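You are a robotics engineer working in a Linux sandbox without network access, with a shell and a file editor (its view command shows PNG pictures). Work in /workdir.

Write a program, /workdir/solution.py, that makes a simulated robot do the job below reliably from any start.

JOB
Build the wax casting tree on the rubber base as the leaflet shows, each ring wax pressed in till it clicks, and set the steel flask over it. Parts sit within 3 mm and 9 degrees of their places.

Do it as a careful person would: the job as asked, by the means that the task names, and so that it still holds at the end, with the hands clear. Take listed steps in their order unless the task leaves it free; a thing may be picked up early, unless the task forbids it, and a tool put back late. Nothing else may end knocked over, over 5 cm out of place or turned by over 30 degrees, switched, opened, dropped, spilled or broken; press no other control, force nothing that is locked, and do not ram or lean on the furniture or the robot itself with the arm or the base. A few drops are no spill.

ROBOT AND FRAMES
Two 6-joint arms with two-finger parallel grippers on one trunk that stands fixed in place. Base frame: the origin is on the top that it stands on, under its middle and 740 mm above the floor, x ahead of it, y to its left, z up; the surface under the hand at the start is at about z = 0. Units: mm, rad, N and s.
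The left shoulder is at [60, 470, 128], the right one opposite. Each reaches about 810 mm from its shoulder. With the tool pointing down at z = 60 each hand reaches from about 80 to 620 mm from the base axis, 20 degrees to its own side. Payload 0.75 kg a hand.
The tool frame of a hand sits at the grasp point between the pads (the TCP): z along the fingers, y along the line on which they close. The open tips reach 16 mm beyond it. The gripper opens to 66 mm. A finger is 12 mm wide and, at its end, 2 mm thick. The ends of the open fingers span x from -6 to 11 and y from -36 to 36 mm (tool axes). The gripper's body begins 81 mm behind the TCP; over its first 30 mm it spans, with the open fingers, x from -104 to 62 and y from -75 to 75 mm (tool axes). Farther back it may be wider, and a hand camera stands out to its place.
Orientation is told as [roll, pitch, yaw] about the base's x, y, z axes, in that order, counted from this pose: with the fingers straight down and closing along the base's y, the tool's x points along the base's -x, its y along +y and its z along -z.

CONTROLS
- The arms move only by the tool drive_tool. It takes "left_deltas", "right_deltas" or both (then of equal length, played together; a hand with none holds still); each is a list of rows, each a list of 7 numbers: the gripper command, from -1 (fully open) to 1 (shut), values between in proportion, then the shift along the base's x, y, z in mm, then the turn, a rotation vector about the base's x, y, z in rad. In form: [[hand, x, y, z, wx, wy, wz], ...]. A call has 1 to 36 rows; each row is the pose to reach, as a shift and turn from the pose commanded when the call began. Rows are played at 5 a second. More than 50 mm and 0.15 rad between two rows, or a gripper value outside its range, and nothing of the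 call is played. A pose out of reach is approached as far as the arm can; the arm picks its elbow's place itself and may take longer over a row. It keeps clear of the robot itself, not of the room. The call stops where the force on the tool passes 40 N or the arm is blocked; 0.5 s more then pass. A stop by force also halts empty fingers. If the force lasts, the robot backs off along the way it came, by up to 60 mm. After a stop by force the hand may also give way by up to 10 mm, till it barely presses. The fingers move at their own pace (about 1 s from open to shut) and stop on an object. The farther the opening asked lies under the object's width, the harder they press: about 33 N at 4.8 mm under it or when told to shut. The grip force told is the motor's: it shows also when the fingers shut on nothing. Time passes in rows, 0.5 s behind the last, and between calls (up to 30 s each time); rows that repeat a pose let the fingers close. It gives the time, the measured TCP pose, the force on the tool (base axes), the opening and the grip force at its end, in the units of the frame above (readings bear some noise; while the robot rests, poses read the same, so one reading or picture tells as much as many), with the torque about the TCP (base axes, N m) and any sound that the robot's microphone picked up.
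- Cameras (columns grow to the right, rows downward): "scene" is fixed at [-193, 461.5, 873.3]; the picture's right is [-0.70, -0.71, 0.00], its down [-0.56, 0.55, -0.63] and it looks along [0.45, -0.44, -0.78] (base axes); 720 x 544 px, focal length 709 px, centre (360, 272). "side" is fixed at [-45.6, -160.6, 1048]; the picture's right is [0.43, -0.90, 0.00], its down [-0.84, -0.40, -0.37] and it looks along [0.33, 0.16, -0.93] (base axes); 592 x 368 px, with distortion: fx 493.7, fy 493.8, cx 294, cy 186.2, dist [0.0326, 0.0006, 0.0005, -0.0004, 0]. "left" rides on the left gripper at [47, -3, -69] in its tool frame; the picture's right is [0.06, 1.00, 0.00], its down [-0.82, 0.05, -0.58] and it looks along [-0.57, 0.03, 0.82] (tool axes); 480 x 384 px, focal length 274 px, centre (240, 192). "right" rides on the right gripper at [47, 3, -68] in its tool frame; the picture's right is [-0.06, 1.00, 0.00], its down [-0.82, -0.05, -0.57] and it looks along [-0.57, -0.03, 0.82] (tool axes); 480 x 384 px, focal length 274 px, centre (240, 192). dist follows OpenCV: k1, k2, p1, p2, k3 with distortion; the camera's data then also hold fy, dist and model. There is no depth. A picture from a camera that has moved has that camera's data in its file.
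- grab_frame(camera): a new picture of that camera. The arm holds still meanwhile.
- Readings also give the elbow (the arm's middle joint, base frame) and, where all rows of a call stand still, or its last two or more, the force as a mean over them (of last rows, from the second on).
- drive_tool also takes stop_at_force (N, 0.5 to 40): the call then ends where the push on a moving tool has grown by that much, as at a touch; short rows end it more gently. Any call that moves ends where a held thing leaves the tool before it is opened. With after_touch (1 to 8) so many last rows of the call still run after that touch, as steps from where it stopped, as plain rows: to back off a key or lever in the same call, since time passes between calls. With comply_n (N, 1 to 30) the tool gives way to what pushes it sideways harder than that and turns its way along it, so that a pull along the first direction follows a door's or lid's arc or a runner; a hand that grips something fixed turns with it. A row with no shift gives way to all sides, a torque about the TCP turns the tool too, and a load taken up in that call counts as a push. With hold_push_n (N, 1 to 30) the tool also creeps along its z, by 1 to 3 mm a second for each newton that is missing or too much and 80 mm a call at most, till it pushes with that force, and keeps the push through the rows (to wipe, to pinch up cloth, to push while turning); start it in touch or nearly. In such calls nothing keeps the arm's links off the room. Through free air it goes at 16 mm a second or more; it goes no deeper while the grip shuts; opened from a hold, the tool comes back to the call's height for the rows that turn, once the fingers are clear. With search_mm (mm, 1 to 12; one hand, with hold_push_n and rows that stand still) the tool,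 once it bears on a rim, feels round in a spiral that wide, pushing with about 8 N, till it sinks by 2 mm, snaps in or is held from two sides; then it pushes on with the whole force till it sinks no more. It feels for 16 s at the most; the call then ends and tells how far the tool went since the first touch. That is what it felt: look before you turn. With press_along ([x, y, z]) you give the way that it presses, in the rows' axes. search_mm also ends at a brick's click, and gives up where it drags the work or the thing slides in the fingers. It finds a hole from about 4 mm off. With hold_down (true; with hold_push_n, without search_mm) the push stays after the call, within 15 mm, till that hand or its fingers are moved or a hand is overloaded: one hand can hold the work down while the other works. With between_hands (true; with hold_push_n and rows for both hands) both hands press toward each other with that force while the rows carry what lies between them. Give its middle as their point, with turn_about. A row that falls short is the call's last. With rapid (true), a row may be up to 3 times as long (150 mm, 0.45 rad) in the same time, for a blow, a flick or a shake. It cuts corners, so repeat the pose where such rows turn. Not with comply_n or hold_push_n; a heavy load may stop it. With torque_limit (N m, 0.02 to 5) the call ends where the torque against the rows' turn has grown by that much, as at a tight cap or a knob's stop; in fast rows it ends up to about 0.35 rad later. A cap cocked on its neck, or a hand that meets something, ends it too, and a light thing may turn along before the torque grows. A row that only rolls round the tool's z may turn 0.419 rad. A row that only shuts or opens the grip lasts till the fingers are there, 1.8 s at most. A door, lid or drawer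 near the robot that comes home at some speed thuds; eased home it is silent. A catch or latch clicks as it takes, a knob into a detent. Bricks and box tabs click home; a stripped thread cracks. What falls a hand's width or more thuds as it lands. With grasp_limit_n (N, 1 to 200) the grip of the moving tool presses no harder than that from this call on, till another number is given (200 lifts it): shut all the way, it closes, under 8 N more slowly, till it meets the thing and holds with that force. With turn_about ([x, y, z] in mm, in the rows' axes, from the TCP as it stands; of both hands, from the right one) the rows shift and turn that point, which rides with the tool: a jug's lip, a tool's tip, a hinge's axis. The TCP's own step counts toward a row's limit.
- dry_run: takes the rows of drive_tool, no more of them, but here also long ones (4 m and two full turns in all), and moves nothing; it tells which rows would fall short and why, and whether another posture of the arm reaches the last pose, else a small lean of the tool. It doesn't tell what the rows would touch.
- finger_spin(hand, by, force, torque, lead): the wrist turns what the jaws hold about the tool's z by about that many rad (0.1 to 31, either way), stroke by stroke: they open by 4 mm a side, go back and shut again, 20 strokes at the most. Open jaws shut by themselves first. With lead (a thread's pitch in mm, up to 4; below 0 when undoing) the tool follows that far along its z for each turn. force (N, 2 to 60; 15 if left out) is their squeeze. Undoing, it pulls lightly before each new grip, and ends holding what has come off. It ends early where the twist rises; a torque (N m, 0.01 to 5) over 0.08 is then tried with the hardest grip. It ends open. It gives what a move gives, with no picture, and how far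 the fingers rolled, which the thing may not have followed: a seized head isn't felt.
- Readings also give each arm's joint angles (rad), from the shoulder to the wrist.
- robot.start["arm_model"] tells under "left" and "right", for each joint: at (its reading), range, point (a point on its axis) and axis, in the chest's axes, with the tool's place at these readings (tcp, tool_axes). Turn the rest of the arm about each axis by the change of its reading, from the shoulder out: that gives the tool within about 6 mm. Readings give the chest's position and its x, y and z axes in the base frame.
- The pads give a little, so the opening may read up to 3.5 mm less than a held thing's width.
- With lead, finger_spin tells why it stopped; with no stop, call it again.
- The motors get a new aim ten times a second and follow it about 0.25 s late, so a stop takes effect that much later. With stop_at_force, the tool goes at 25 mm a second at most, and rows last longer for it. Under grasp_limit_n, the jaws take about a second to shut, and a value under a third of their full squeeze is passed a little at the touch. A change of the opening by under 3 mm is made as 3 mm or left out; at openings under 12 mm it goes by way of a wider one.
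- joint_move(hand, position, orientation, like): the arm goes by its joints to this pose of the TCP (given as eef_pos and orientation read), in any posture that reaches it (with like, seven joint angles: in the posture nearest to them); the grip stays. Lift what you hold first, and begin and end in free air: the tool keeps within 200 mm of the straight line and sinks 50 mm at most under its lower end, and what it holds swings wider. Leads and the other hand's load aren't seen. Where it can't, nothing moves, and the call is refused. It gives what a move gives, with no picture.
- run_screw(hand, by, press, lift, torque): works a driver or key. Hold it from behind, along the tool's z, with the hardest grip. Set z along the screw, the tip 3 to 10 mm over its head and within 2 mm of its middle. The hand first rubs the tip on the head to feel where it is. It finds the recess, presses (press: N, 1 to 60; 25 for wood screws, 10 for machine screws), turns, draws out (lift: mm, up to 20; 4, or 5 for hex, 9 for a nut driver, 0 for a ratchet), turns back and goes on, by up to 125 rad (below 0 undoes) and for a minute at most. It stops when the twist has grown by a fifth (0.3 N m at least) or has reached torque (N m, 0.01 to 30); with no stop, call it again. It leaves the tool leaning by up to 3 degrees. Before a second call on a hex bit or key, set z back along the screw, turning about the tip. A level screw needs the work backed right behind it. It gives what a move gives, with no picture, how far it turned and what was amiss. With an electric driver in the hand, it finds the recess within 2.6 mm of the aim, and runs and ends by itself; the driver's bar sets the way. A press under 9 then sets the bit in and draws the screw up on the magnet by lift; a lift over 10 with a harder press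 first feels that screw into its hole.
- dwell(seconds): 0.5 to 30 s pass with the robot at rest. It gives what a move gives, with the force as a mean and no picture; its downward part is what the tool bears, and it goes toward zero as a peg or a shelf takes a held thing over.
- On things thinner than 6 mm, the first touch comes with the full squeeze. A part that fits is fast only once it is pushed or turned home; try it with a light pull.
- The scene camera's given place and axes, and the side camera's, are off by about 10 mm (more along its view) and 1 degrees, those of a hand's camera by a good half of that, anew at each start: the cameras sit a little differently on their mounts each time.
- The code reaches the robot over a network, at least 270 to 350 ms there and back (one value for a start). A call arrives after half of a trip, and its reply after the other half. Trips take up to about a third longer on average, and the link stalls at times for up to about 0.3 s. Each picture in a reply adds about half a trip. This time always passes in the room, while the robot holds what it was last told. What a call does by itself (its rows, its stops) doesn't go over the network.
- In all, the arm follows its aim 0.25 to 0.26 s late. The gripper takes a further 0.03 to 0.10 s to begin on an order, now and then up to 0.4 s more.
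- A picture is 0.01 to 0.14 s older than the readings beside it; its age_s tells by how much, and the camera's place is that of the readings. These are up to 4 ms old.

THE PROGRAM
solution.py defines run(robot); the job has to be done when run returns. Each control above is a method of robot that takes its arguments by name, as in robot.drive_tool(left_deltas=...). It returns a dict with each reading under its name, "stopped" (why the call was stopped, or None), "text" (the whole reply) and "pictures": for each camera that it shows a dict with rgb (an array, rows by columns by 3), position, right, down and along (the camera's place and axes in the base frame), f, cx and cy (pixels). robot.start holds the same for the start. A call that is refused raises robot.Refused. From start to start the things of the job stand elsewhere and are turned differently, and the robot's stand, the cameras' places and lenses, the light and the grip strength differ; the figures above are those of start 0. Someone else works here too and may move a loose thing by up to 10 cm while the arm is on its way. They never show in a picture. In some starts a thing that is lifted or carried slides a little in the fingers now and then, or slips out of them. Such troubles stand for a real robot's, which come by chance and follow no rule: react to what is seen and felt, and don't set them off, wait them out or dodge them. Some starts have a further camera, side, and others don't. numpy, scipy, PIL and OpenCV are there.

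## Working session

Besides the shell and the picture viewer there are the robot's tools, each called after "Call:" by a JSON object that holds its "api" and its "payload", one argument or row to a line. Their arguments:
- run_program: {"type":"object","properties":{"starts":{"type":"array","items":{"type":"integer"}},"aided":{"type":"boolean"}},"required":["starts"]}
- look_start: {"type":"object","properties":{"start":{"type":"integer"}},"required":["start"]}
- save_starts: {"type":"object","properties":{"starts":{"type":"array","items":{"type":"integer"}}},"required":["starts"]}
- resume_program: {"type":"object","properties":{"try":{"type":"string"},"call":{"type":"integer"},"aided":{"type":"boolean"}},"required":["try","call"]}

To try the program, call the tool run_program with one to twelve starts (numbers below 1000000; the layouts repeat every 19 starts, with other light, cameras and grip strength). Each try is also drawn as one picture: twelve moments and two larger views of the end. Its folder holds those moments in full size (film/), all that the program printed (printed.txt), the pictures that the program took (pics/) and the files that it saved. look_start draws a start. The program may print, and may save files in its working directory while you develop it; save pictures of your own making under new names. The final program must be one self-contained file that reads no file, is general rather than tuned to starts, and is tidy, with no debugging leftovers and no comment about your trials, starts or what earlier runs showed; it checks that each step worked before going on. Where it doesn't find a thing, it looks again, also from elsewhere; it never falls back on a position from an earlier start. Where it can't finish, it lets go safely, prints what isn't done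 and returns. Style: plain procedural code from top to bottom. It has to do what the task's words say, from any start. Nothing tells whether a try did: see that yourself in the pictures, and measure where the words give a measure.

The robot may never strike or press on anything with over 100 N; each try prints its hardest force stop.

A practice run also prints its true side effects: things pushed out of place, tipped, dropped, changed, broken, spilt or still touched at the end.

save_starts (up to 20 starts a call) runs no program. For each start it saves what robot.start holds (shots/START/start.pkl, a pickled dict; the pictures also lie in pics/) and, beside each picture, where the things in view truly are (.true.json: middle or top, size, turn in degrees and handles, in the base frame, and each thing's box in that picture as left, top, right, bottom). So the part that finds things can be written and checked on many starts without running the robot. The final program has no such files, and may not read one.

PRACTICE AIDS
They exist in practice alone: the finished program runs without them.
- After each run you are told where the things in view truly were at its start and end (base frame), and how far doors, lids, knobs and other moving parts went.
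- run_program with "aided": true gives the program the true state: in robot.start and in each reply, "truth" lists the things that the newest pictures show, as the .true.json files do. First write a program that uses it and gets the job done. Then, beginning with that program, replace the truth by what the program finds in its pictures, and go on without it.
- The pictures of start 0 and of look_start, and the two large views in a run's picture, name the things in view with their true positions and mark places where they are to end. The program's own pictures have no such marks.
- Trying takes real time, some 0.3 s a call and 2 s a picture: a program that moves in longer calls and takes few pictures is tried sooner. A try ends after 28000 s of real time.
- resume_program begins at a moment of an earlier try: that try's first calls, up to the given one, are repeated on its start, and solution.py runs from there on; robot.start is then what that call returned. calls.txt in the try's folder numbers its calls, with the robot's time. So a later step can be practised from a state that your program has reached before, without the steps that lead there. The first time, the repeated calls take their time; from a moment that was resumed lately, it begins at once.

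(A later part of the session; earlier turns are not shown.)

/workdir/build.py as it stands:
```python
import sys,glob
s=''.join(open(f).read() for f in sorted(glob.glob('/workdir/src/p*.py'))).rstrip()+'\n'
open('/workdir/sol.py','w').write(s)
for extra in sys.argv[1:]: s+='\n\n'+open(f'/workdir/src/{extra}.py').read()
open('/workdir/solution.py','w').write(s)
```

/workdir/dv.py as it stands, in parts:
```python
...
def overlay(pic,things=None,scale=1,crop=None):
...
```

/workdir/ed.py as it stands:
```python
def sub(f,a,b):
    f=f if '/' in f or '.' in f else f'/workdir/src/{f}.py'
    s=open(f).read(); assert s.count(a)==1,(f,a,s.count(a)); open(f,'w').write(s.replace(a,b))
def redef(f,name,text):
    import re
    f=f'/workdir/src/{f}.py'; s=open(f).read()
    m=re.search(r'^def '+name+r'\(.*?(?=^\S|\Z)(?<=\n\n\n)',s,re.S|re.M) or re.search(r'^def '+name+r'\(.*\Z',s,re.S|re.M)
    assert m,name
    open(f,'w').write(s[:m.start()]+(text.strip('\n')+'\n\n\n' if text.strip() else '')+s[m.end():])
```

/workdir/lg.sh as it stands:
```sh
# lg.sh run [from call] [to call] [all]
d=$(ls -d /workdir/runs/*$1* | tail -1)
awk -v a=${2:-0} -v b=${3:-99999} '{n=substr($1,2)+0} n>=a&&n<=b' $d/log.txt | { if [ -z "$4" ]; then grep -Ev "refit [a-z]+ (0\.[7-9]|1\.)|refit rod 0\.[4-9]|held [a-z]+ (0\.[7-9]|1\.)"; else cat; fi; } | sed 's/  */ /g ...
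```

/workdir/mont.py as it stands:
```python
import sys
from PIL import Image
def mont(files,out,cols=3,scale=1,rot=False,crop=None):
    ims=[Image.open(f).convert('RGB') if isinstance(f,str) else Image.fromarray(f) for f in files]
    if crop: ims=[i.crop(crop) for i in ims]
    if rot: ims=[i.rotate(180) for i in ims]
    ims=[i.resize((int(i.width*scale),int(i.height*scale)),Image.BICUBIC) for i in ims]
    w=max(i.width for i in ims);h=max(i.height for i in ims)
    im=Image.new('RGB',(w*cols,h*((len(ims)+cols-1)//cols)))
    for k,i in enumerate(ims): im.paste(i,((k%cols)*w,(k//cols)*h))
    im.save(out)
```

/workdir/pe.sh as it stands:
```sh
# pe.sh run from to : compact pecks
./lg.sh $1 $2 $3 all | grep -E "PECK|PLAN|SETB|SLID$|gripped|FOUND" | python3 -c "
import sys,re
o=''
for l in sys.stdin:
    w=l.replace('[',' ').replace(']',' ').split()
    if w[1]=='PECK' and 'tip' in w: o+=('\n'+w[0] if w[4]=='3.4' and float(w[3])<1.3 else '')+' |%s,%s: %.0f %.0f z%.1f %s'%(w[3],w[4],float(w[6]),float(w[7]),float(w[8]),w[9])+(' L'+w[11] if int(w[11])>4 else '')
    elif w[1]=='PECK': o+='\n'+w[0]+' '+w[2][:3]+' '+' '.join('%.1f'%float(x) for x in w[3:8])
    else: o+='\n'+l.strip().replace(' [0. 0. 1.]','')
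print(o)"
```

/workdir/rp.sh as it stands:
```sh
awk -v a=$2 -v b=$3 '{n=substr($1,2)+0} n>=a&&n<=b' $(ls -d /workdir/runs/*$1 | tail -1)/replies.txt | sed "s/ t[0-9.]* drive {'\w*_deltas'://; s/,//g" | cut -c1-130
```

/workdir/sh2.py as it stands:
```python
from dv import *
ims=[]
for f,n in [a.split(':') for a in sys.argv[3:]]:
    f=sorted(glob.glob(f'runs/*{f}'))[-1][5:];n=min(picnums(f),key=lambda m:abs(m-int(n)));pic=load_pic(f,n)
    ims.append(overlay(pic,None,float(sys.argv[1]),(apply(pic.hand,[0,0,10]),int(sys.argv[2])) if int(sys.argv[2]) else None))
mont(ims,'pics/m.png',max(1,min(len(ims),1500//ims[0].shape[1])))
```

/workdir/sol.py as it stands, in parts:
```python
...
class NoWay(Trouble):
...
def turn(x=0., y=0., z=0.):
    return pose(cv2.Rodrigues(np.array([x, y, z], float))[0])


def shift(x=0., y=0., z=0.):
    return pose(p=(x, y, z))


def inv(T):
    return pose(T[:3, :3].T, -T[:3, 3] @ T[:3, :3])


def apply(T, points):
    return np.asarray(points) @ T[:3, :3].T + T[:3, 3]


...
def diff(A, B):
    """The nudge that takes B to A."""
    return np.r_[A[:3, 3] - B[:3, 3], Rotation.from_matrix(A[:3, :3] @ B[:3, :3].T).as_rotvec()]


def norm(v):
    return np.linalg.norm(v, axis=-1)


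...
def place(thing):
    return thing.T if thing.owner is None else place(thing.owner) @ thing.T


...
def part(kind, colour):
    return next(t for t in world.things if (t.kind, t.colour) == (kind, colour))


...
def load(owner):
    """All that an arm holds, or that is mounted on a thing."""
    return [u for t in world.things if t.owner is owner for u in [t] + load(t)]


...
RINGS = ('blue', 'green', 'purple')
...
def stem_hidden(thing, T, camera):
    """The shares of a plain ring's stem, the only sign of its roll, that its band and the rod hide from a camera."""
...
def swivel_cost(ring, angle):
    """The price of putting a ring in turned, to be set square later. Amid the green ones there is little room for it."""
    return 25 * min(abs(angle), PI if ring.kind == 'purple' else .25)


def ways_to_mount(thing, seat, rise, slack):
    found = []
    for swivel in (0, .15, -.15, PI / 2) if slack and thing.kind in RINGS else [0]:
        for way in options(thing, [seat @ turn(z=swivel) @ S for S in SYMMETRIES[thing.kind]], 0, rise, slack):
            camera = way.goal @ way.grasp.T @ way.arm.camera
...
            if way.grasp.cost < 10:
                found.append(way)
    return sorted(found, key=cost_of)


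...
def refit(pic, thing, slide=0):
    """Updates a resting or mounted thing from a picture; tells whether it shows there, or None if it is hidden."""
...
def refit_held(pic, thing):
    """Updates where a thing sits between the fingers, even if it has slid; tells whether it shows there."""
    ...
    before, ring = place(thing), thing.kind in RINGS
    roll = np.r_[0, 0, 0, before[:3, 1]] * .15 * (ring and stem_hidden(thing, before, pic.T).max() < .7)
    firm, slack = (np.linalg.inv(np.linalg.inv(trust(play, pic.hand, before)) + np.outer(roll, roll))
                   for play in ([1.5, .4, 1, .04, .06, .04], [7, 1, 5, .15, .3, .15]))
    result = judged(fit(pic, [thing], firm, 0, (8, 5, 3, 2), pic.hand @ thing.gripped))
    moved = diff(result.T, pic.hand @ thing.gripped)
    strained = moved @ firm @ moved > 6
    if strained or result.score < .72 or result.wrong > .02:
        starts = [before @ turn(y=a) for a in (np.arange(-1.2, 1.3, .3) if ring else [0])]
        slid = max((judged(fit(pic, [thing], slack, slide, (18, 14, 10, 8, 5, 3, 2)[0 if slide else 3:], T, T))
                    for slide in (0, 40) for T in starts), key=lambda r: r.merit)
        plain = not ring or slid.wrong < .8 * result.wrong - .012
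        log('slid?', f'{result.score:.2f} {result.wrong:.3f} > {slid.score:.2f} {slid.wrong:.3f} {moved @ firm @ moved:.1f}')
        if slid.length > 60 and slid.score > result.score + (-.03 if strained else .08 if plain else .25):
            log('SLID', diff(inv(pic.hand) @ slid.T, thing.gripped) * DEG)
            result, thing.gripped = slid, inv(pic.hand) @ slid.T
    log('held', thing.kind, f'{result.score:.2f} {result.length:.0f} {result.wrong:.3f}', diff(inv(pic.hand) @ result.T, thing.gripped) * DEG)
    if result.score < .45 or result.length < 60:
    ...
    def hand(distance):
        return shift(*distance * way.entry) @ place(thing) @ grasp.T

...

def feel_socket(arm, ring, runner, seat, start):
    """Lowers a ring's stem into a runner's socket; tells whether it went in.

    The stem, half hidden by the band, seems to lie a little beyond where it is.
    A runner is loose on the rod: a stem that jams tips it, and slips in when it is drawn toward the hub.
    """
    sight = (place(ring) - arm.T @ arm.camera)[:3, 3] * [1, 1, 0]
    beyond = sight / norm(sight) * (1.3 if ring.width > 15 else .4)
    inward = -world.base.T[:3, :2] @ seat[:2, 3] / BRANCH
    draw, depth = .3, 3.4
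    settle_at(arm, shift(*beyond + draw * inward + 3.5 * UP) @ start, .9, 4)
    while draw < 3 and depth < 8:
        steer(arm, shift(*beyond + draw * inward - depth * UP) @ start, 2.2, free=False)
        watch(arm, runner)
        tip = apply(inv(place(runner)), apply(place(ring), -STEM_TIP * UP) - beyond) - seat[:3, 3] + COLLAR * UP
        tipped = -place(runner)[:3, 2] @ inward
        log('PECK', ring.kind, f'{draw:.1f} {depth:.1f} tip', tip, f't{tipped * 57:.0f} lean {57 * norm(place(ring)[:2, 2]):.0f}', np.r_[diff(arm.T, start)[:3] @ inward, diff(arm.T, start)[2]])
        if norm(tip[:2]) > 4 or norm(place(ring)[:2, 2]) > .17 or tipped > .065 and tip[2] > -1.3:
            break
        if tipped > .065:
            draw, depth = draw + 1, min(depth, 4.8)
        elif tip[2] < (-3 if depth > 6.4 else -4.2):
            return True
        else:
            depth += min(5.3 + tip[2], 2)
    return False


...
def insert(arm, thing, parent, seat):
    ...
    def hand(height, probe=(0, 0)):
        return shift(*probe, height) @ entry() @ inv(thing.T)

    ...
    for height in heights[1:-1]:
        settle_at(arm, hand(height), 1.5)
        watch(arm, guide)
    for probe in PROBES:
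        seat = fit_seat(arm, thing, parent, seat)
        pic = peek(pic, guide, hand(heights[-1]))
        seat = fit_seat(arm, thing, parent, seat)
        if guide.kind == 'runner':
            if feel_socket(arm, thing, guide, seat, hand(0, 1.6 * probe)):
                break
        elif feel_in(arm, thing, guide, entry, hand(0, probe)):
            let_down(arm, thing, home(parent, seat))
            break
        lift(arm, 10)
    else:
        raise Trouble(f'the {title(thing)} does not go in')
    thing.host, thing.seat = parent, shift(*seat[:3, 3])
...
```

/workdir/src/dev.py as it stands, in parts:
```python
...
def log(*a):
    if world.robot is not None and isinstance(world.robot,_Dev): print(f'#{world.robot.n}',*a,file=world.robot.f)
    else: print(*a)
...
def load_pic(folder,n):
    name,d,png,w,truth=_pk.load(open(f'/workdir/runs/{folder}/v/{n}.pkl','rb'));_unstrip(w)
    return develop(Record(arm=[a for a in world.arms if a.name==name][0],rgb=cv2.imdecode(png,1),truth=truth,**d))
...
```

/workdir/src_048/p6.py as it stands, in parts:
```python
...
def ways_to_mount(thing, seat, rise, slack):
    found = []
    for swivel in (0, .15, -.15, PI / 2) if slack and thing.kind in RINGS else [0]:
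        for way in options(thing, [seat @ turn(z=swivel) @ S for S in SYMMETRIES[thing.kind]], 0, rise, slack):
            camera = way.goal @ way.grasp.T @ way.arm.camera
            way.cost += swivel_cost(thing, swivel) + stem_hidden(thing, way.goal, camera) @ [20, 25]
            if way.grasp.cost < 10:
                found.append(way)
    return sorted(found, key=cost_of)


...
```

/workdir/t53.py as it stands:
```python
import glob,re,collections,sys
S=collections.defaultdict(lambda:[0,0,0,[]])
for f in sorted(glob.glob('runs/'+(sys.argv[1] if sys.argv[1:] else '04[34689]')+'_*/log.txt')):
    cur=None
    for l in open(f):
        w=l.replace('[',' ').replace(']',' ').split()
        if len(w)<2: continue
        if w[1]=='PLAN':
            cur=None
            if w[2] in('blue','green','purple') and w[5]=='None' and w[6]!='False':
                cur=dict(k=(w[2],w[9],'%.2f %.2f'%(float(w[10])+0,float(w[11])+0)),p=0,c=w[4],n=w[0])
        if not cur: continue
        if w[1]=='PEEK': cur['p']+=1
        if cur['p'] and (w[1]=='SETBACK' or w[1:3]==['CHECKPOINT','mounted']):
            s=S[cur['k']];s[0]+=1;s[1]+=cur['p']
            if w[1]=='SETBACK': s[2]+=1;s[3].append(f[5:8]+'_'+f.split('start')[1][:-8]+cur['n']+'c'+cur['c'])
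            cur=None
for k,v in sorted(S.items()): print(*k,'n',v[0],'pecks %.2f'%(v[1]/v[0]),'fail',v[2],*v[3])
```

```bash
cd /workdir && ./py - <<'E'
from ed import *
sub('p6','''            way.cost += swivel_cost(thing, swivel) + stem_hidden(thing, way.goal, camera) @ [20, 25]
''','''            blind = 90 if way.grasp.width < 15 else 20  # held by its faces, a ring rolls easily
            way.cost += swivel_cost(thing, swivel) + stem_hidden(thing, way.goal, camera) @ [blind, 25]
''')
E
python3 build.py dev full
for a in "049_start146 519 560" "049_start149 698 740" "049_start149 883 935" "049_start140 280 320"; do echo "== $a"; ./pe.sh $a | cut -c1-170 | sed '/SETBACK/q'; done; cat pl.py pla.sh
```

```text
== 049_start146 519 560

#519 PLAN green right 16 None [225.12 8.81 93.61] 21.3 [-0. -0.81 -0.58]
#531 gripped green 21.1 7.8 [0.56 0.4 0.6 0.05 0.04 0.06]
#542 |0.3,3.4: -0 1 z-3.7 t-0 |0.3,5.0: -0 0 z-6.0 t-1
#547 SETBACK the green ring does not show where it was
== 049_start149 698 740

#698 PLAN green right 16 None [387.51 -126.78 92.63] 21.3 [-0. -0.81 -0.58]
#710 gripped green 21.4 4.7 [0.86 -0.07 0.63 0.18 0.02 0.11]
#722 |0.3,3.4: 1 1 z-2.8 t0 |0.3,5.4: 2 1 z-6.2 t2
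#727 SETBACK the green ring does not show where it was
== 049_start149 883 935

#883 PLAN purple left 22 None [384.88 -153.45 94.29] 21.3 [-0. -0.81 -0.58]
#895 gripped purple 21.7 7.7 [0.23 1.56 -0.28 -0.26 0.29 0.5 ]
#910 pur -0.6 -1.9 -5.8 22.7 5.4
#911 SETBACK the purple ring cannot be mounted the way that it is held
== 049_start140 280 320

#280 PLAN blue right 27 None [263.23 41.71 47.11] 21.3 [-0. -0.81 -0.58]
#293 gripped blue 21.1 6.9 [1.07 -0.08 0.51 0.07 0.23 -0.29]
#305 |0.3,3.4: 0 0 z-2.1 t0 |0.3,5.4: -0 0 z-4.9 t1
#310 SETBACK the blue ring does not show where it was
from lay import *
import json
def sim(k):
    layout(k);base=world.base;t0=time.time()
    tr=[t for t in json.load(open(f'shots/{k}/pics/000_scene.true.json'))['things'] if 'base' in t['name']]
    if tr: base.T=on_table(*base.T[:2,3],np.radians(tr[0]['yaw']))
    choose_front();out=[]
    steps=[('rod','red',shift(z=6)),('runner','orange',shift(z=22))]+[('blue','blue',shift(*Q,34+COLLAR)) for Q in SOCKETS]+[('spacer','red',shift(z=34)),('runner','yellow',shift(z=68))]+[('green','green',shift(*Q,80+COLLAR)) for Q in SOCKETS]+[('purple','purple',shift(z=82+COLLAR)@QUARTERS[1]),('flask','steel',shift(z=6))]
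    for kind,col,seat in steps[:int(__import__('os').environ.get('N',99))]:
        s=kind[:2].upper()+':'
        for i in range(4):
            try: p=plan_step(loose(kind,col),base.T@seat,dict(rod=42,runner=108-seat[2,3],spacer=74,flask=130).get(kind,33))
            except Trouble: s+='FAIL';t=loose(kind,col)[0];put(t,base.T@seat,base);break
            if p.goal is None:
                import dv,lay
                def sd(arm,thing,T): put(thing,T,None);print(T[:3,3],T[2,:3])
                dv.set_down=sd;p.arm.T=p.thing.T@p.grasp.T;p.arm.opening=2;put(p.thing,p.thing.T,p.arm);get_rid_of(p.arm,p.thing);s+='ASIDE';continue
            lean=np.arccos(-(p.goal@p.grasp.T)[2,2].clip(-1,1))
            if kind=='blue' and not p.rest: s+=f'[{p.grasp.width:.0f} {np.arcsin(p.grasp.T[2,0]):.2f}]'
            s+=f'{p.arm.name[0]}{p.cost:.0f}'+('>' if p.rest else f'/{lean:.1f}'.replace('0.','.').replace('/.0',''))
            if p.rest: p.thing.T=p.goal;come_to_rest(p.thing)
            else: put(p.thing,base.T@seat,base);break
        out.append(s)
    print(k,f'{time.time()-t0:.0f}s',' '.join(out),flush=True)
for k in sys.argv[1:]: sim(int(k))
export OMP_NUM_THREADS=1 OPENBLAS_NUM_THREADS=1; (python3 pl.py 0 1 2 3 4 5 6 7 8 9 > /tmp/a.txt 2>&1 &  python3 pl.py 10 11 12 13 14 15 16 17 18 > /tmp/b.txt 2>&1; wait); cat /tmp/a.txt /tmp/b.txt
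```

```bash
cd /workdir; ./rp.sh 049_start146 541 547; ./lg.sh 049_start146 533 560 all | grep -E "held|refit green|FOUND" | cut -c1-110; ./lg.sh 049_start149 712 740 all | grep -E "held|refit green|FOUND" | cut -c1-110|head -9;  ./py sh2.py 2 75 049_start146:542 049_start146:544 049_start146:547 049_start149:718 049_start149:722 049_start149:724 049_start149:727 049_start140:305 049_start140:307 049_start140:310 049_start149:898 049_start149:902 049_start149:910
```

```text
#541 6} [238.6 2.1 111.2] F[0.8 0.7 2.8] o21.2 g10.9 
#543 3} [238.1 1.1 108.4] F[3.5 3.0 -0.2] o21.2 g10.3 
#545 2} [238.2 1.0 108.3] F[2.5 2.1 0.7] o31.1 g0.2 
#546 11} [237.4 0.6 142.4] F[1.0 1.0 -6.1] o31.1 g0.1 
#534 held green 0.95 210 0.002 [0.05 -0.12 0.29 0.78 0.11 -0.15]
#536 held green 0.94 212 0.000 [0.15 -0.07 0.03 0.01 -0.18 -0.49]
#538 held green 0.91 208 0.000 [0.35 -0.09 -0.28 0.79 0.41 -0.05]
#542 held green 0.85 209 0.000 [0.34 0.04 -0.26 0.12 0.47 -0.98]
#544 held green 0.76 213 0.000 [0.38 -0.02 -0.37 0.61 0.53 -0.14]
#547 refit green 0.50 159 [0.98 -2.38 -0.31 1.31 0.93 0.58] [-0.31 1.31 0.93 0.58]
#551 refit green 0.87 153 [-0.1 -0.37 0. -0.28 -0.12 1.06] [-0. 0.01 0.3 1.06]
#551 refit green 0.78 137 [-2.26 1.59 -0.51 1.46 0.47 -1.35] [0.04 0.87 0.26 -1.36]
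#551 refit green 0.87 117 [-0.39 -0.32 -0.01 -0.05 0.57 0.05] [-0.01 -0.05 0.57 0.05]
#555 refit green 0.93 327 [0.25 0.13 0.16 2.06 -0.76 -0.11] [0.16 2.06 -0.76 -0.11]
#557 refit green 0.88 326 [-0.45 0.52 0.11 0.6 0.37 -0.3 ] [0.11 0.6 0.37 -0.3 ]
#559 refit green 0.85 326 [-0.11 -0.27 0.1 0.08 0.3 -0.48] [0.1 0.08 0.3 -0.48]
#713 held green 0.78 281 0.046 [0. 0. 0. 0. 0. 0.]
#715 held green 0.81 271 0.012 [-0.01 0.09 -1.19 -0.93 1.26 -1.21]
#717 held green 0.80 241 0.008 [-0.11 -0.05 -1.04 -0.89 1.05 -0.24]
#722 held green 0.82 257 0.008 [-0.01 0.06 -1.26 0.21 1.14 1.11]
#724 held green 0.85 259 0.011 [-0.03 0.1 -1.3 -0.6 1.11 -0.12]
#727 refit green 0.29 171 [3.91 1.44 0.57 1.34 0.72 81.14] [0.57 1.34 0.72 81.14]
#731 refit green 0.00 162 [0. 0. 0. 0. 0. 0.] [0. 0. 0. 0.]
#731 refit green 0.93 158 [0.08 0.38 -0.13 -1.03 -0.77 0.04] [-0.13 -1.29 -1.04 0.04]
#731 refit green 0.98 181 [-0.17 -0.05 0.06 -1.18 2.05 0.07] [-0.07 -1.9 0.55 0.08]
```

View /workdir/pics/m.png

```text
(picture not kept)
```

```bash
cd /workdir && ./lg.sh 049_start140 255 308 all | grep -E "held|slid|SLID|refit blue|FOUND|PLAN|make_out" | cut -c1-120; echo; ./lg.sh 049_start149 713 725 all | grep -E "refit (runner|base)|PEEK" | cut -c1-120; ./rp.sh 049_start149 716 726; ./py - <<'E'
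import glob,re,numpy as np
W={}
for f in glob.glob('runs/04[4689]_*/log.txt'):
    for l in open(f):
        w=l.split()
        if len(w)>5 and w[1]=='held' and w[2] in('blue','green','purple') and not w[5].startswith('['): W.setdefault(w[2],[]).append(float(w[5]))
for k,v in W.items(): print(k,len(v),np.percentile(v,[50,80,90,95,98,99,100]))
E
```

```text
#262 refit blue 0.96 84 [0.26 -0.16 0.02 -0.07 0.04 -0.17] [0.03 -0.09 -0.37 -0.17]
#262 refit blue 0.92 79 [-0.32 -0.11 -0. -0.11 -0.29 0.31] [0.06 0.05 -0.46 0.31]
#262 refit blue 0.94 105 [-0.33 0.02 -0.02 0.08 0.12 -1.09] [0.02 0.06 -0.12 -1.1 ]
#262 refit blue 0.66 137 [-6.98 -15.09 1.59 -0.05 -0.08 -0.2 ] [0.26 0.02 -0.01 -0.2 ]
#262 PLAN blue left 32 lying [140. 160. 4.] 21.3 [0. -1. 0.] [0. 0. 1.]
#265 refit blue 0.72 314 [-0.93 -0.48 -2.68 0.08 -0.05 -0.96] [-2.42 0.1 -0.06 -0.96]
#267 refit blue 0.73 365 [-0.12 0.01 -0.51 -0.05 0.07 -5.04] [-0.51 0.05 0.01 -5.04]
#269 refit blue 0.73 399 [-0.06 -0.83 -0.63 -0.01 0.02 -0.55] [-0.63 0.04 0.02 -0.55]
#274 slid? 0.73 0.203 > 0.80 0.136 0.9
#274 held blue 0.73 410 0.203 [-0.31 -0.01 0.56 0.28 -1.93 4.1 ]
#276 slid? 0.74 0.208 > 0.86 0.122 0.8
#276 SLID [-0.89 0. 1.56 -1.34 -2.59 75.36]
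#276 held blue 0.86 397 0.122 [0. 0. 0. 0. 0. 0.]
#280 PLAN blue right 27 None [263.23 41.71 47.11] 21.3 [-0. -0.81 -0.58] [0. 0. 1.]
#284 refit blue 0.80 293 [-1.05 3.06 -1.07 -0.09 0.02 1.21] [-1.07 -0.09 0.02 1.21]
#286 refit blue 0.85 264 [-0.02 0.28 -0.02 0.08 -0.03 -0.71] [-0.02 -0.01 -0.01 -0.71]
#289 refit blue 0.84 254 [-0.04 0.44 0.32 0.01 -0.01 0.91] [0.32 0. -0.02 0.91]
#296 slid? 0.78 0.134 > 0.79 0.136 0.5
#296 held blue 0.78 255 0.134 [0.71 -0.16 0.32 -1.13 0.03 -1.48]
#298 slid? 0.82 0.161 > 0.91 0.148 0.6
#298 held blue 0.82 252 0.161 [0.99 -0.13 0.26 0.2 -0.59 0.13]
#300 slid? 0.80 0.062 > 0.90 0.051 0.8
#300 held blue 0.80 259 0.062 [0.89 -0.13 0.04 3.01 -0.32 4.11]
#305 slid? 0.77 0.192 > 0.81 0.180 0.5
#305 held blue 0.77 261 0.192 [1. -0.01 -0.16 -0.08 -0.27 -0.38]
#307 slid? 0.77 1.050 > 0.79 1.003 0.5
#307 held blue 0.77 255 1.050 [1.01 -0.01 -0.21 0.78 -0.31 0.57]

#715 refit base 1.00 223 [0.36 0.41 0.08 0.02 0.02 -0. ] [-0.98 -0.06 0.05 -0. ]
#715 refit runner 0.92 184 [0.34 0.54 0.04 1.15 -0.11 -0.02] [0.07 0.43 0.72 -0.01]
#717 refit base 0.98 144 [0.33 -0.23 0.42 0.02 -0.02 0. ] [-0.56 -0.04 0.03 0. ]
#717 refit runner 0.97 251 [-0.19 -0.02 -0.27 -0.38 -0.1 -0.01] [-0.2 0.05 0.62 -0.01]
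#717 PEEK [0. -9. 0.]
#722 refit base 1.00 194 [-0.13 0.14 -0.16 -0.04 -0.05 0. ] [-0.16 -0.08 -0.02 -0. ]
#722 refit runner 0.98 159 [0.12 -0.17 0.29 0.09 0.29 0.37] [0.09 0.14 0.91 0.37]
#724 refit base 1.00 166 [-0.06 -0.08 -0.11 0.03 0.01 -0. ] [-0.11 -0.05 -0.01 -0. ]
#724 refit runner 0.96 170 [0.09 -0.08 0.1 -1.63 -0.52 -0.03] [0.19 -1.49 0.39 -0.04]
#716 7} [372.3 -117.1 127.6] F[0.0 1.0 2.6] o20.8 g10.0 
#718 4} [371.4 -109.1 124.8] F[-2.4 -7.5 0.5] o20.8 g9.6 
#719 3} [373.2 -109.8 118.8] F[-1.2 -0.4 4.2] o20.8 g9.3 
#720 3} [372.7 -109.8 119.9] F[1.8 -1.0 -5.0] o20.8 g9.9 
#721 6} [373.6 -109.8 113.5] F[-2.1 0.4 4.1] o20.8 g9.7 
#723 4} [373.4 -110.3 109.4] F[-0.4 -0.5 3.8] o20.8 g9.8 
#725 2} [373.7 -109.9 109.5] F[0.8 2.3 4.6] o31.0 g0.1 
#726 10} [374.2 -110.6 141.8] F[0.3 0.4 -6.2] o30.7 g0.0 
blue 1041 [0.003  0.018  0.063  0.122  0.1612 0.2048 1.05  ]
green 1022 [0.0035  0.016   0.0389  0.063   0.092   0.11158 0.178  ]
purple 240 [0.001   0.008   0.0141  0.02205 0.03744 0.05559 0.137  ]
```

```bash
cd /workdir && cat > t55.py <<'E'
import glob,numpy as np,collections
S=collections.defaultdict(list)
for f in sorted(glob.glob('runs/04[4689]_*/log.txt')+glob.glob('runs/05*/log.txt')):
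    last=None
    for l in open(f):
        w=l.replace('[',' ').replace(']',' ').split()
        if len(w)<2: continue
        if w[1]=='gripped': wd='D' if float(w[3])>15 else 'F';last=None
        if w[1]=='PECK' and 'tip' in w: last=(w[2],np.hypot(float(w[6]),float(w[7])),float(w[8]),float(w[4]),f[5:8]+'_'+f.split('start')[1][:-8]+w[0])
        if last and (w[1]=='SETBACK' and 'where it was' in l or w[1:3]==['CHECKPOINT','mounted']):
            S[last[0],wd,w[1]=='SETBACK'].append(last[1:]);last=None
for k,v in sorted(S.items()):
    if k[2]: print(k,[('%.1f'%a,b,c,d) for a,b,c,d in v])
    else: print(k,len(v),'lat',np.percentile([a[0] for a in v],[50,80,90,95,98,100]).round(1),'z',np.percentile([a[1] for a in v],[0,10,50,90,100]).round(1))
E
./py t55.py; ./py - <<'E'
from dv import *
ims=[]
for n in (717,722,724):
    pic=load_pic('049_start149',n);r=part('runner','yellow');g=load(pic.arm)[0]
    refit_held(pic,g);refit(pic,r)
    ims.append(overlay(pic,[g,r],5,(apply(place(g),[0,0,-10]),48)))
mont(ims,'pics/m.png',3)
E
```

```text
('blue', 'D', False) 86 lat [0.8 1.2 1.4 2.3 2.9 3.8] z [-8.8 -6.5 -5.4 -4.4 -3. ]
('blue', 'D', True) [('0.5', -4.86, 5.4, '049_140#307')]
('blue', 'F', False) 78 lat [0.7 1.2 1.4 1.6 1.7 2. ] z [-6.6 -6.2 -5.3 -4.3 -3.5]
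('blue', 'F', True) [('1.5', -4.63, 7.4, '044_62#198'), ('2.0', -4.82, 6.9, '049_144#152'), ('0.7', -3.99, 7.4, '049_144#197'), ('2.5', -5.67, 6.3, '049_145#168'), ('2.5', -3.62, 6.9, '049_145#227'), ('1.0', -4.45, 4.9, '049_145#281')]
('green', 'D', False) 150 lat [0.5 0.7 0.9 1.1 1.3 1.7] z [-10.1  -6.8  -5.2  -4.3  -3.2]
('green', 'D', True) [('0.3', -6.05, 5.0, '049_146#544'), ('2.0', -6.19, 5.4, '049_149#724')]
('green', 'F', False) 1 lat [1.7 1.7 1.7 1.7 1.7 1.7] z [-4.4 -4.4 -4.4 -4.4 -4.4]
held green 0.80 241 0.008 [-0.11 -0.05 -1.04 -0.89  1.05 -0.24]
refit runner 0.97 249 [ 0.18 -0.27 -0.08 -0.24 -0.1  -0.  ] [-0.01  0.2   0.62 -0.  ]
held green 0.82 257 0.008 [-0.01  0.06 -1.26  0.21  1.14  1.11]
refit runner 0.98 159 [-0.11  0.02  0.24  0.06  0.27  0.42] [0.04 0.11 0.9  0.42]
held green 0.85 259 0.011 [-0.03  0.1  -1.3  -0.6   1.11 -0.12]
refit runner 0.96 168 [ 0.   -0.19  0.09 -1.36 -0.47  0.07] [ 0.18 -1.22  0.45  0.06]
```

View /workdir/pics/m.png

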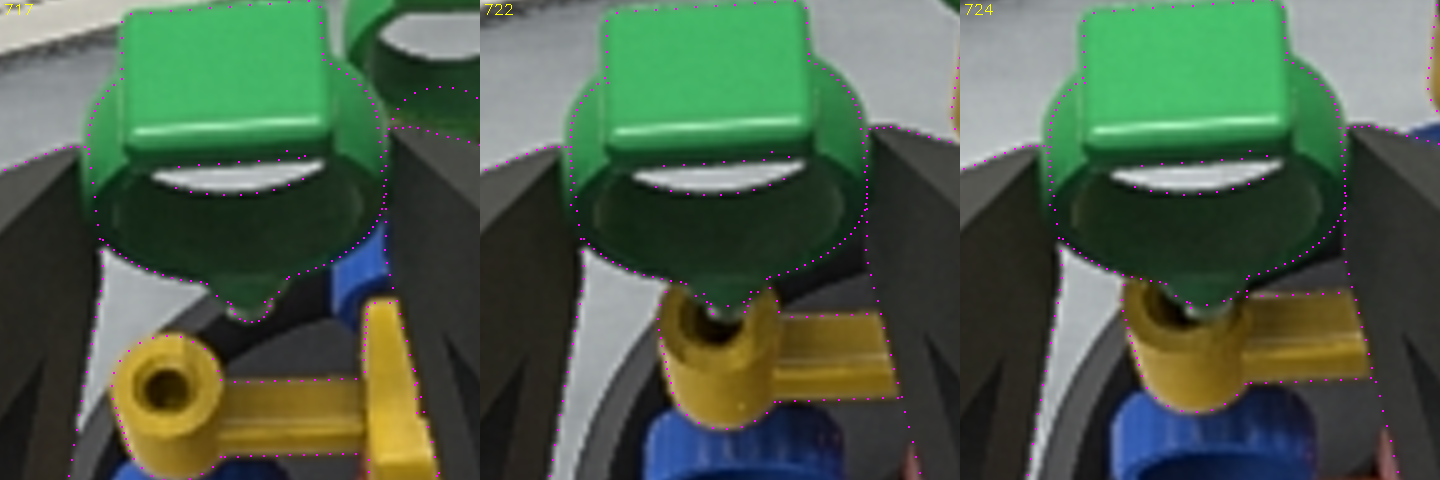

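```bash
cd /workdir && ./py - <<'E'
from ed import *
sub('p8','''def feel_socket(arm, ring, runner, seat, start):
    """Lowers a ring's stem into a runner's socket; tells whether it went in.
''','''def feel_socket(arm, ring, runner, seat, start, play):
    """Lowers a ring's stem into a runner's socket; tells whether it shows in there, within play of the middle.
''')
sub('p8','''        elif tip[2] < (-3 if depth > 6.4 else -4.2):
            return True
''','''        elif tip[2] < (-3 if depth > 6.4 else -4.2):
            return norm(tip[:2]) < play
''')
sub('p8','hand(0, 1.6 * probe)):','hand(0, 1.6 * probe), 1.6 + 2.2 * norm(probe)):')
sub('p7','''        starts = [before @ turn(y=a) for a in (np.arange(-1.2, 1.3, .3) if ring else [0])]
''','''        steps = ring * (10 if result.wrong > .09 else 4)
        starts = [before @ turn(y=.3 * k) for k in range(-steps, steps + 1)]
''')
E
python3 build.py dev full; cat > t56.py <<'E'
from dv import *
import dv,re
out=[];dv.log=lambda *a:out.append(a)
k=0
for f in sorted(glob.glob('runs/04[89]_*')):
    f=f[5:];L=open(f'runs/{f}/log.txt').read()
    for l in L.splitlines():
        w=l.split()
        if len(w)>5 and w[1]=='held' and w[2] in RINGS and float(w[5])>.09:
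            n=int(w[0][1:]);pic=load_pic(f,n);out.clear();t=load(pic.arm)[0];b=place(t);refit_held(pic,t);k+=1
            if any(a[0]=='SLID' for a in out): print(f,n,t.kind,'was SLID' if f'#{n} SLID' in L else '',out[0][1],(diff(inv(b)@place(t),shift())*DEG).round())
print(k)
E
./py t56.py
```

```text
049_start140 274 blue  0.73 0.203 > 0.97 0.002 0.9 [  0.  -2.   1.  -1. 145.  -4.]
049_start140 276 blue was SLID 0.74 0.208 > 0.98 0.009 0.8 [  0.  -1.   1.  -0. 149.  -1.]
049_start140 296 blue  0.78 0.134 > 0.99 0.000 0.5 [   0.   -1.   -1.   -0. -134.   -1.]
049_start140 298 blue  0.83 0.161 > 0.97 0.012 0.6 [  0.   1.  -1.  -1. 134.  -2.]
049_start140 305 blue  0.77 0.192 > 0.95 0.026 0.5 [ -0.  -1.   2.   0. 132.   1.]
049_start140 307 blue  0.77 1.050 > 0.94 0.759 0.5 [ -0.  -0.   1.  -0. 131.   0.]
049_start144 326 blue was SLID 0.40 0.192 > 0.81 0.114 1.9 [  2.  -3.  -4. -17.  43.  -0.]
049_start145 397 blue was SLID 0.68 0.083 > 0.84 0.095 6.0 [-0. -0. -2. -2. -5. 11.]
73
```

```bash
cd /workdir && cat lay.py; N=6 timeout 560 sh pla.sh
```

```text
from dv import *
def layout(k):
    world.arms,th=pickle.load(open(f'shots/{k}/world.pkl','rb'))
    world.things=[new_thing(*t) for t in th];world.base=find('base')[0]
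    for a in world.arms: a.owner=None;a.lag=USUAL_LAG.copy();a.T=view_pose(a,*PARKED)
COL=dict(black=(0,0,0),red=(220,0,0),orange=(255,130,0),yellow=(200,200,0),blue=(0,60,255),green=(0,160,0),purple=(160,0,200),wood=(200,160,110),steel=(120,120,120))
def draw(k,s=.27):
    im=np.full((int(720*s),int(1120*s),3),255,np.uint8);uv=lambda p:(int((560-p[1])*s),int((640-p[0])*s))
    for a in world.arms: cv2.circle(im,uv(a.shoulder),int(560*s),(210,210,210))
    for t in sorted(world.things,key=lambda t:t.colour!='wood'):
        for p in apply(place(t),t.shape.cloud): cv2.circle(im,uv(p),0,COL.get(t.colour,(190,190,220)))
    cv2.putText(im,str(k),(3,16),0,.6,(0,0,0),2);return im
if __name__=='__main__':
    ims=[]
    for k in range(19):
        layout(k);ims.append(draw(k));print(k,world.base.T[:2,3].round(),[int(norm(world.base.T[:2,3]-a.shoulder[:2])) for a in world.arms],end='; ')
    mont(ims,'pics/m.png',5)
Traceback (most recent call last):
  File "/workdir/pl.py", line 25, in <module>
    for k in sys.argv[1:]: sim(int(k))
                           ~~~^^^^^^^^
  File "/workdir/pl.py", line 7, in sim
    choose_front();out=[]
    ~~~~~~~~~~~~^^
  File "<string>", line 1356, in choose_front
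  File "<string>", line 1353, in effort
  File "<string>", line 1353, in <genexpr>
  File "<string>", line 1347, in cost
  File "<string>", line 1176, in pose_cost
  File "<string>", line 993, in clearance
TypeError: unsupported operand type(s) for -: 'NoneType' and 'float'
Traceback (most recent call last):
  File "/workdir/pl.py", line 25, in <module>
    for k in sys.argv[1:]: sim(int(k))
                           ~~~^^^^^^^^
  File "/workdir/pl.py", line 7, in sim
    choose_front();out=[]
    ~~~~~~~~~~~~^^
  File "<string>", line 1356, in choose_front
  File "<string>", line 1350, in effort
  File "<string>", line 1350, in <genexpr>
  File "<string>", line 1350, in <genexpr>
  File "<string>", line 1347, in cost
  File "<string>", line 1176, in pose_cost
  File "<string>", line 993, in clearance
TypeError: unsupported operand type(s) for -: 'NoneType' and 'float'
```

```bash
cd /workdir && sed -i "s/;world.base=find('base')\[0\]/;world.base=find('base')[0];world.back_wall=find('rod')[0].T[0,3]+380/" lay.py; N=6 timeout 560 sh pla.sh
```

```text
0 7s RO:l5 RU:l8 BL:[7 -0.50]l12/.5 BL:[7 -0.50]l11/.5 BL:[7 -0.50]l12/.5 BL:[21 -0.25]l9/.3
1 19s RO:l5 RU:l9 BL:[21 -0.25]l9/.3 BL:[21 0.78]l35/.8 BL:[7 -0.50]l11/.5 BL:[21 -0.25]l9/.3
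2 5s RO:l5 RU:l8 BL:[7 -0.50]l20/.5 BL:[21 0.65]l32/.6 BL:[7 -0.50]l15/.5 BL:[21 -0.25]l9/.3
3 10s RO:l5 RU:l11/.3 BL:[7 -0.50]l13/.5 BL:[21 0.78]r37/.8 BL:[7 -0.50]l12/.5 BL:[7 -0.50]l14/.5
4 22s RO:l5 RU:l8 BL:[21 -0.25]l10/.3 BL:[21 0.78]l33/.8 BL:[7 -0.50]l12/.5 BL:[21 -0.25]l9/.3
5 9s RO:l5 RU:l8 BL:[21 -0.25]l9/.3 BL:[7 -0.50]l11/.5 BL:[7 -0.50]l39/.5 BL:[7 -0.50]l13/.5
6 20s RO:l5 RU:l8 BL:[7 -0.50]l13/.5 BL:[21 0.78]l35/.8 BL:[7 -0.50]l11/.5 BL:[21 -0.25]l9/.3
7 18s RO:l5 RU:l8 BL:[21 -0.25]l9/.3 BL:[21 0.78]l34/.8 BL:[7 -0.50]l11/.5 BL:[21 -0.25]l9/.3
8 6s RO:l5 RU:l9 BL:[7 -0.50]l15/.5 BL:[21 0.78]l36/.8 BL:[21 0.65]l36/.6 BL:[21 -0.25]l10/.3
9 11s RO:l5 RU:l8 BL:[21 -0.25]l9/.3 BL:[7 -0.50]l11/.5 BL:[7 -0.50]l40/.5 BL:[21 -0.25]l9/.3
10 7s RO:l5 RU:l8 BL:[21 -0.25]l9/.3 BL:[7 -0.50]l12/.5 BL:[7 -0.50]l11/.5 BL:[21 -0.25]l9/.3
11 13s RO:l5 RU:l8 BL:[7 -0.50]l12/.5 BL:[21 0.65]l35/.6 BL:[7 -0.50]l11/.5 BL:[21 -0.25]l10/.3
12 23s RO:l6 RU:l10/.3 BL:[7 -0.50]l20/.5 BL:[21 0.65]l32/.7 BL:[7 -0.50]l18/.5 BL:[21 -0.25]l11/.3
13 7s RO:l5 RU:r8 BL:[21 -0.25]l9/.3 BL:[7 -0.50]l11/.5 BL:[7 -0.50]l11/.5 BL:[7 -0.50]l13/.5
14 31s RO:r12/.5 RU:l11>r8 BL:[21 0.65]r32/.6 BL:[21 0.78]r44/.8 BL:[21 0.78]l38/.8 BL:[21 0.78]l36/.8
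15 16s RO:l8/.3 RU:l10/.3 BL:[7 -0.50]l13/.5 BL:l39>[21 0.95]r24/.9 BL:[7 -0.50]l11/.5 BL:[7 -0.50]l13/.5
16 50s RO:r13/.8 RU:l14>r8 BL:[21 0.65]r34/.6 BL:[21 0.78]r43/.8 BL:l44>[21 0.95]r29/.9 BL:l44>[21 0.95]r28/.9
17 11s RO:r10/.5 RU:l13/.3 BL:[7 -0.50]l14/.5 BL:[21 0.78]r36/.8 BL:[21 0.78]r43/.8 BL:[21 0.50]l37/.5
18 16s RO:l10/.3 RU:r8 BL:[21 0.78]r35/.8 BL:[21 0.78]r37/.8 BL:[7 -0.50]l41/.5 BL:[7 -0.50]l14/.5
```

```bash
cd /workdir; grep -c . runs/039_start36/log.txt; grep -h "left the tool" runs/0[34]*/replies.txt | wc -l; for f in $(grep -l "left the tool" runs/03[7-9]*/replies.txt runs/04*/replies.txt); do d=$(dirname $f); for n in $(grep "left the tool" $f | cut -d' ' -f1 | tr -d '#'); do echo -n "$d $n "; awk -v n=$n '{k=substr($1,2)+0} $2=="gripped" && k<n {g=$3" "$4" @"k} END{printf "%s ", g}' $d/log.txt; grep "^#$n " $f | grep -o "deltas.*in row [0-9]*" | sed "s/F\[.*stopped in/ /"; done; done; ls runs/039_start36/film; ./py - <<'E'
import cv2,glob
im=cv2.imread('runs/039_start36/film.png');cv2.imwrite('pics/m.png',im[600:,:640])
E
```

```text
863
6
runs/039_start24 430 green 21.1 @426 deltas': 28} [433.8, -351.9, 166.1]   row 9
runs/039_start36 1017 flask 2.0 @1014 deltas': 16} [308.9, -240.3, 222.1]   row 5
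runs/040_start30 153 blue 5.6 @140 deltas': 3} [297.6, -24.1, 66.1]   row 3
runs/040_start33 105 rod 6.7 @102 deltas': 18} [358.2, 93.8, 54.2]   row 4
runs/046_start106 693 flask 3.1 @690 deltas': 28} [118.9, -161.4, 233.0]   row 8
runs/046_start109 597 green 19.8 @592 deltas': 21} [117.3, -142.0, 295.7]   row 12
00_0s.png
01_52s.png
02_163s.png
03_255s.png
04_420s.png
05_817s.png
06_1006s.png
07_1392s.png
08_1723s.png
09_2125s.png
10_2900s.png
11_3116s.png
```

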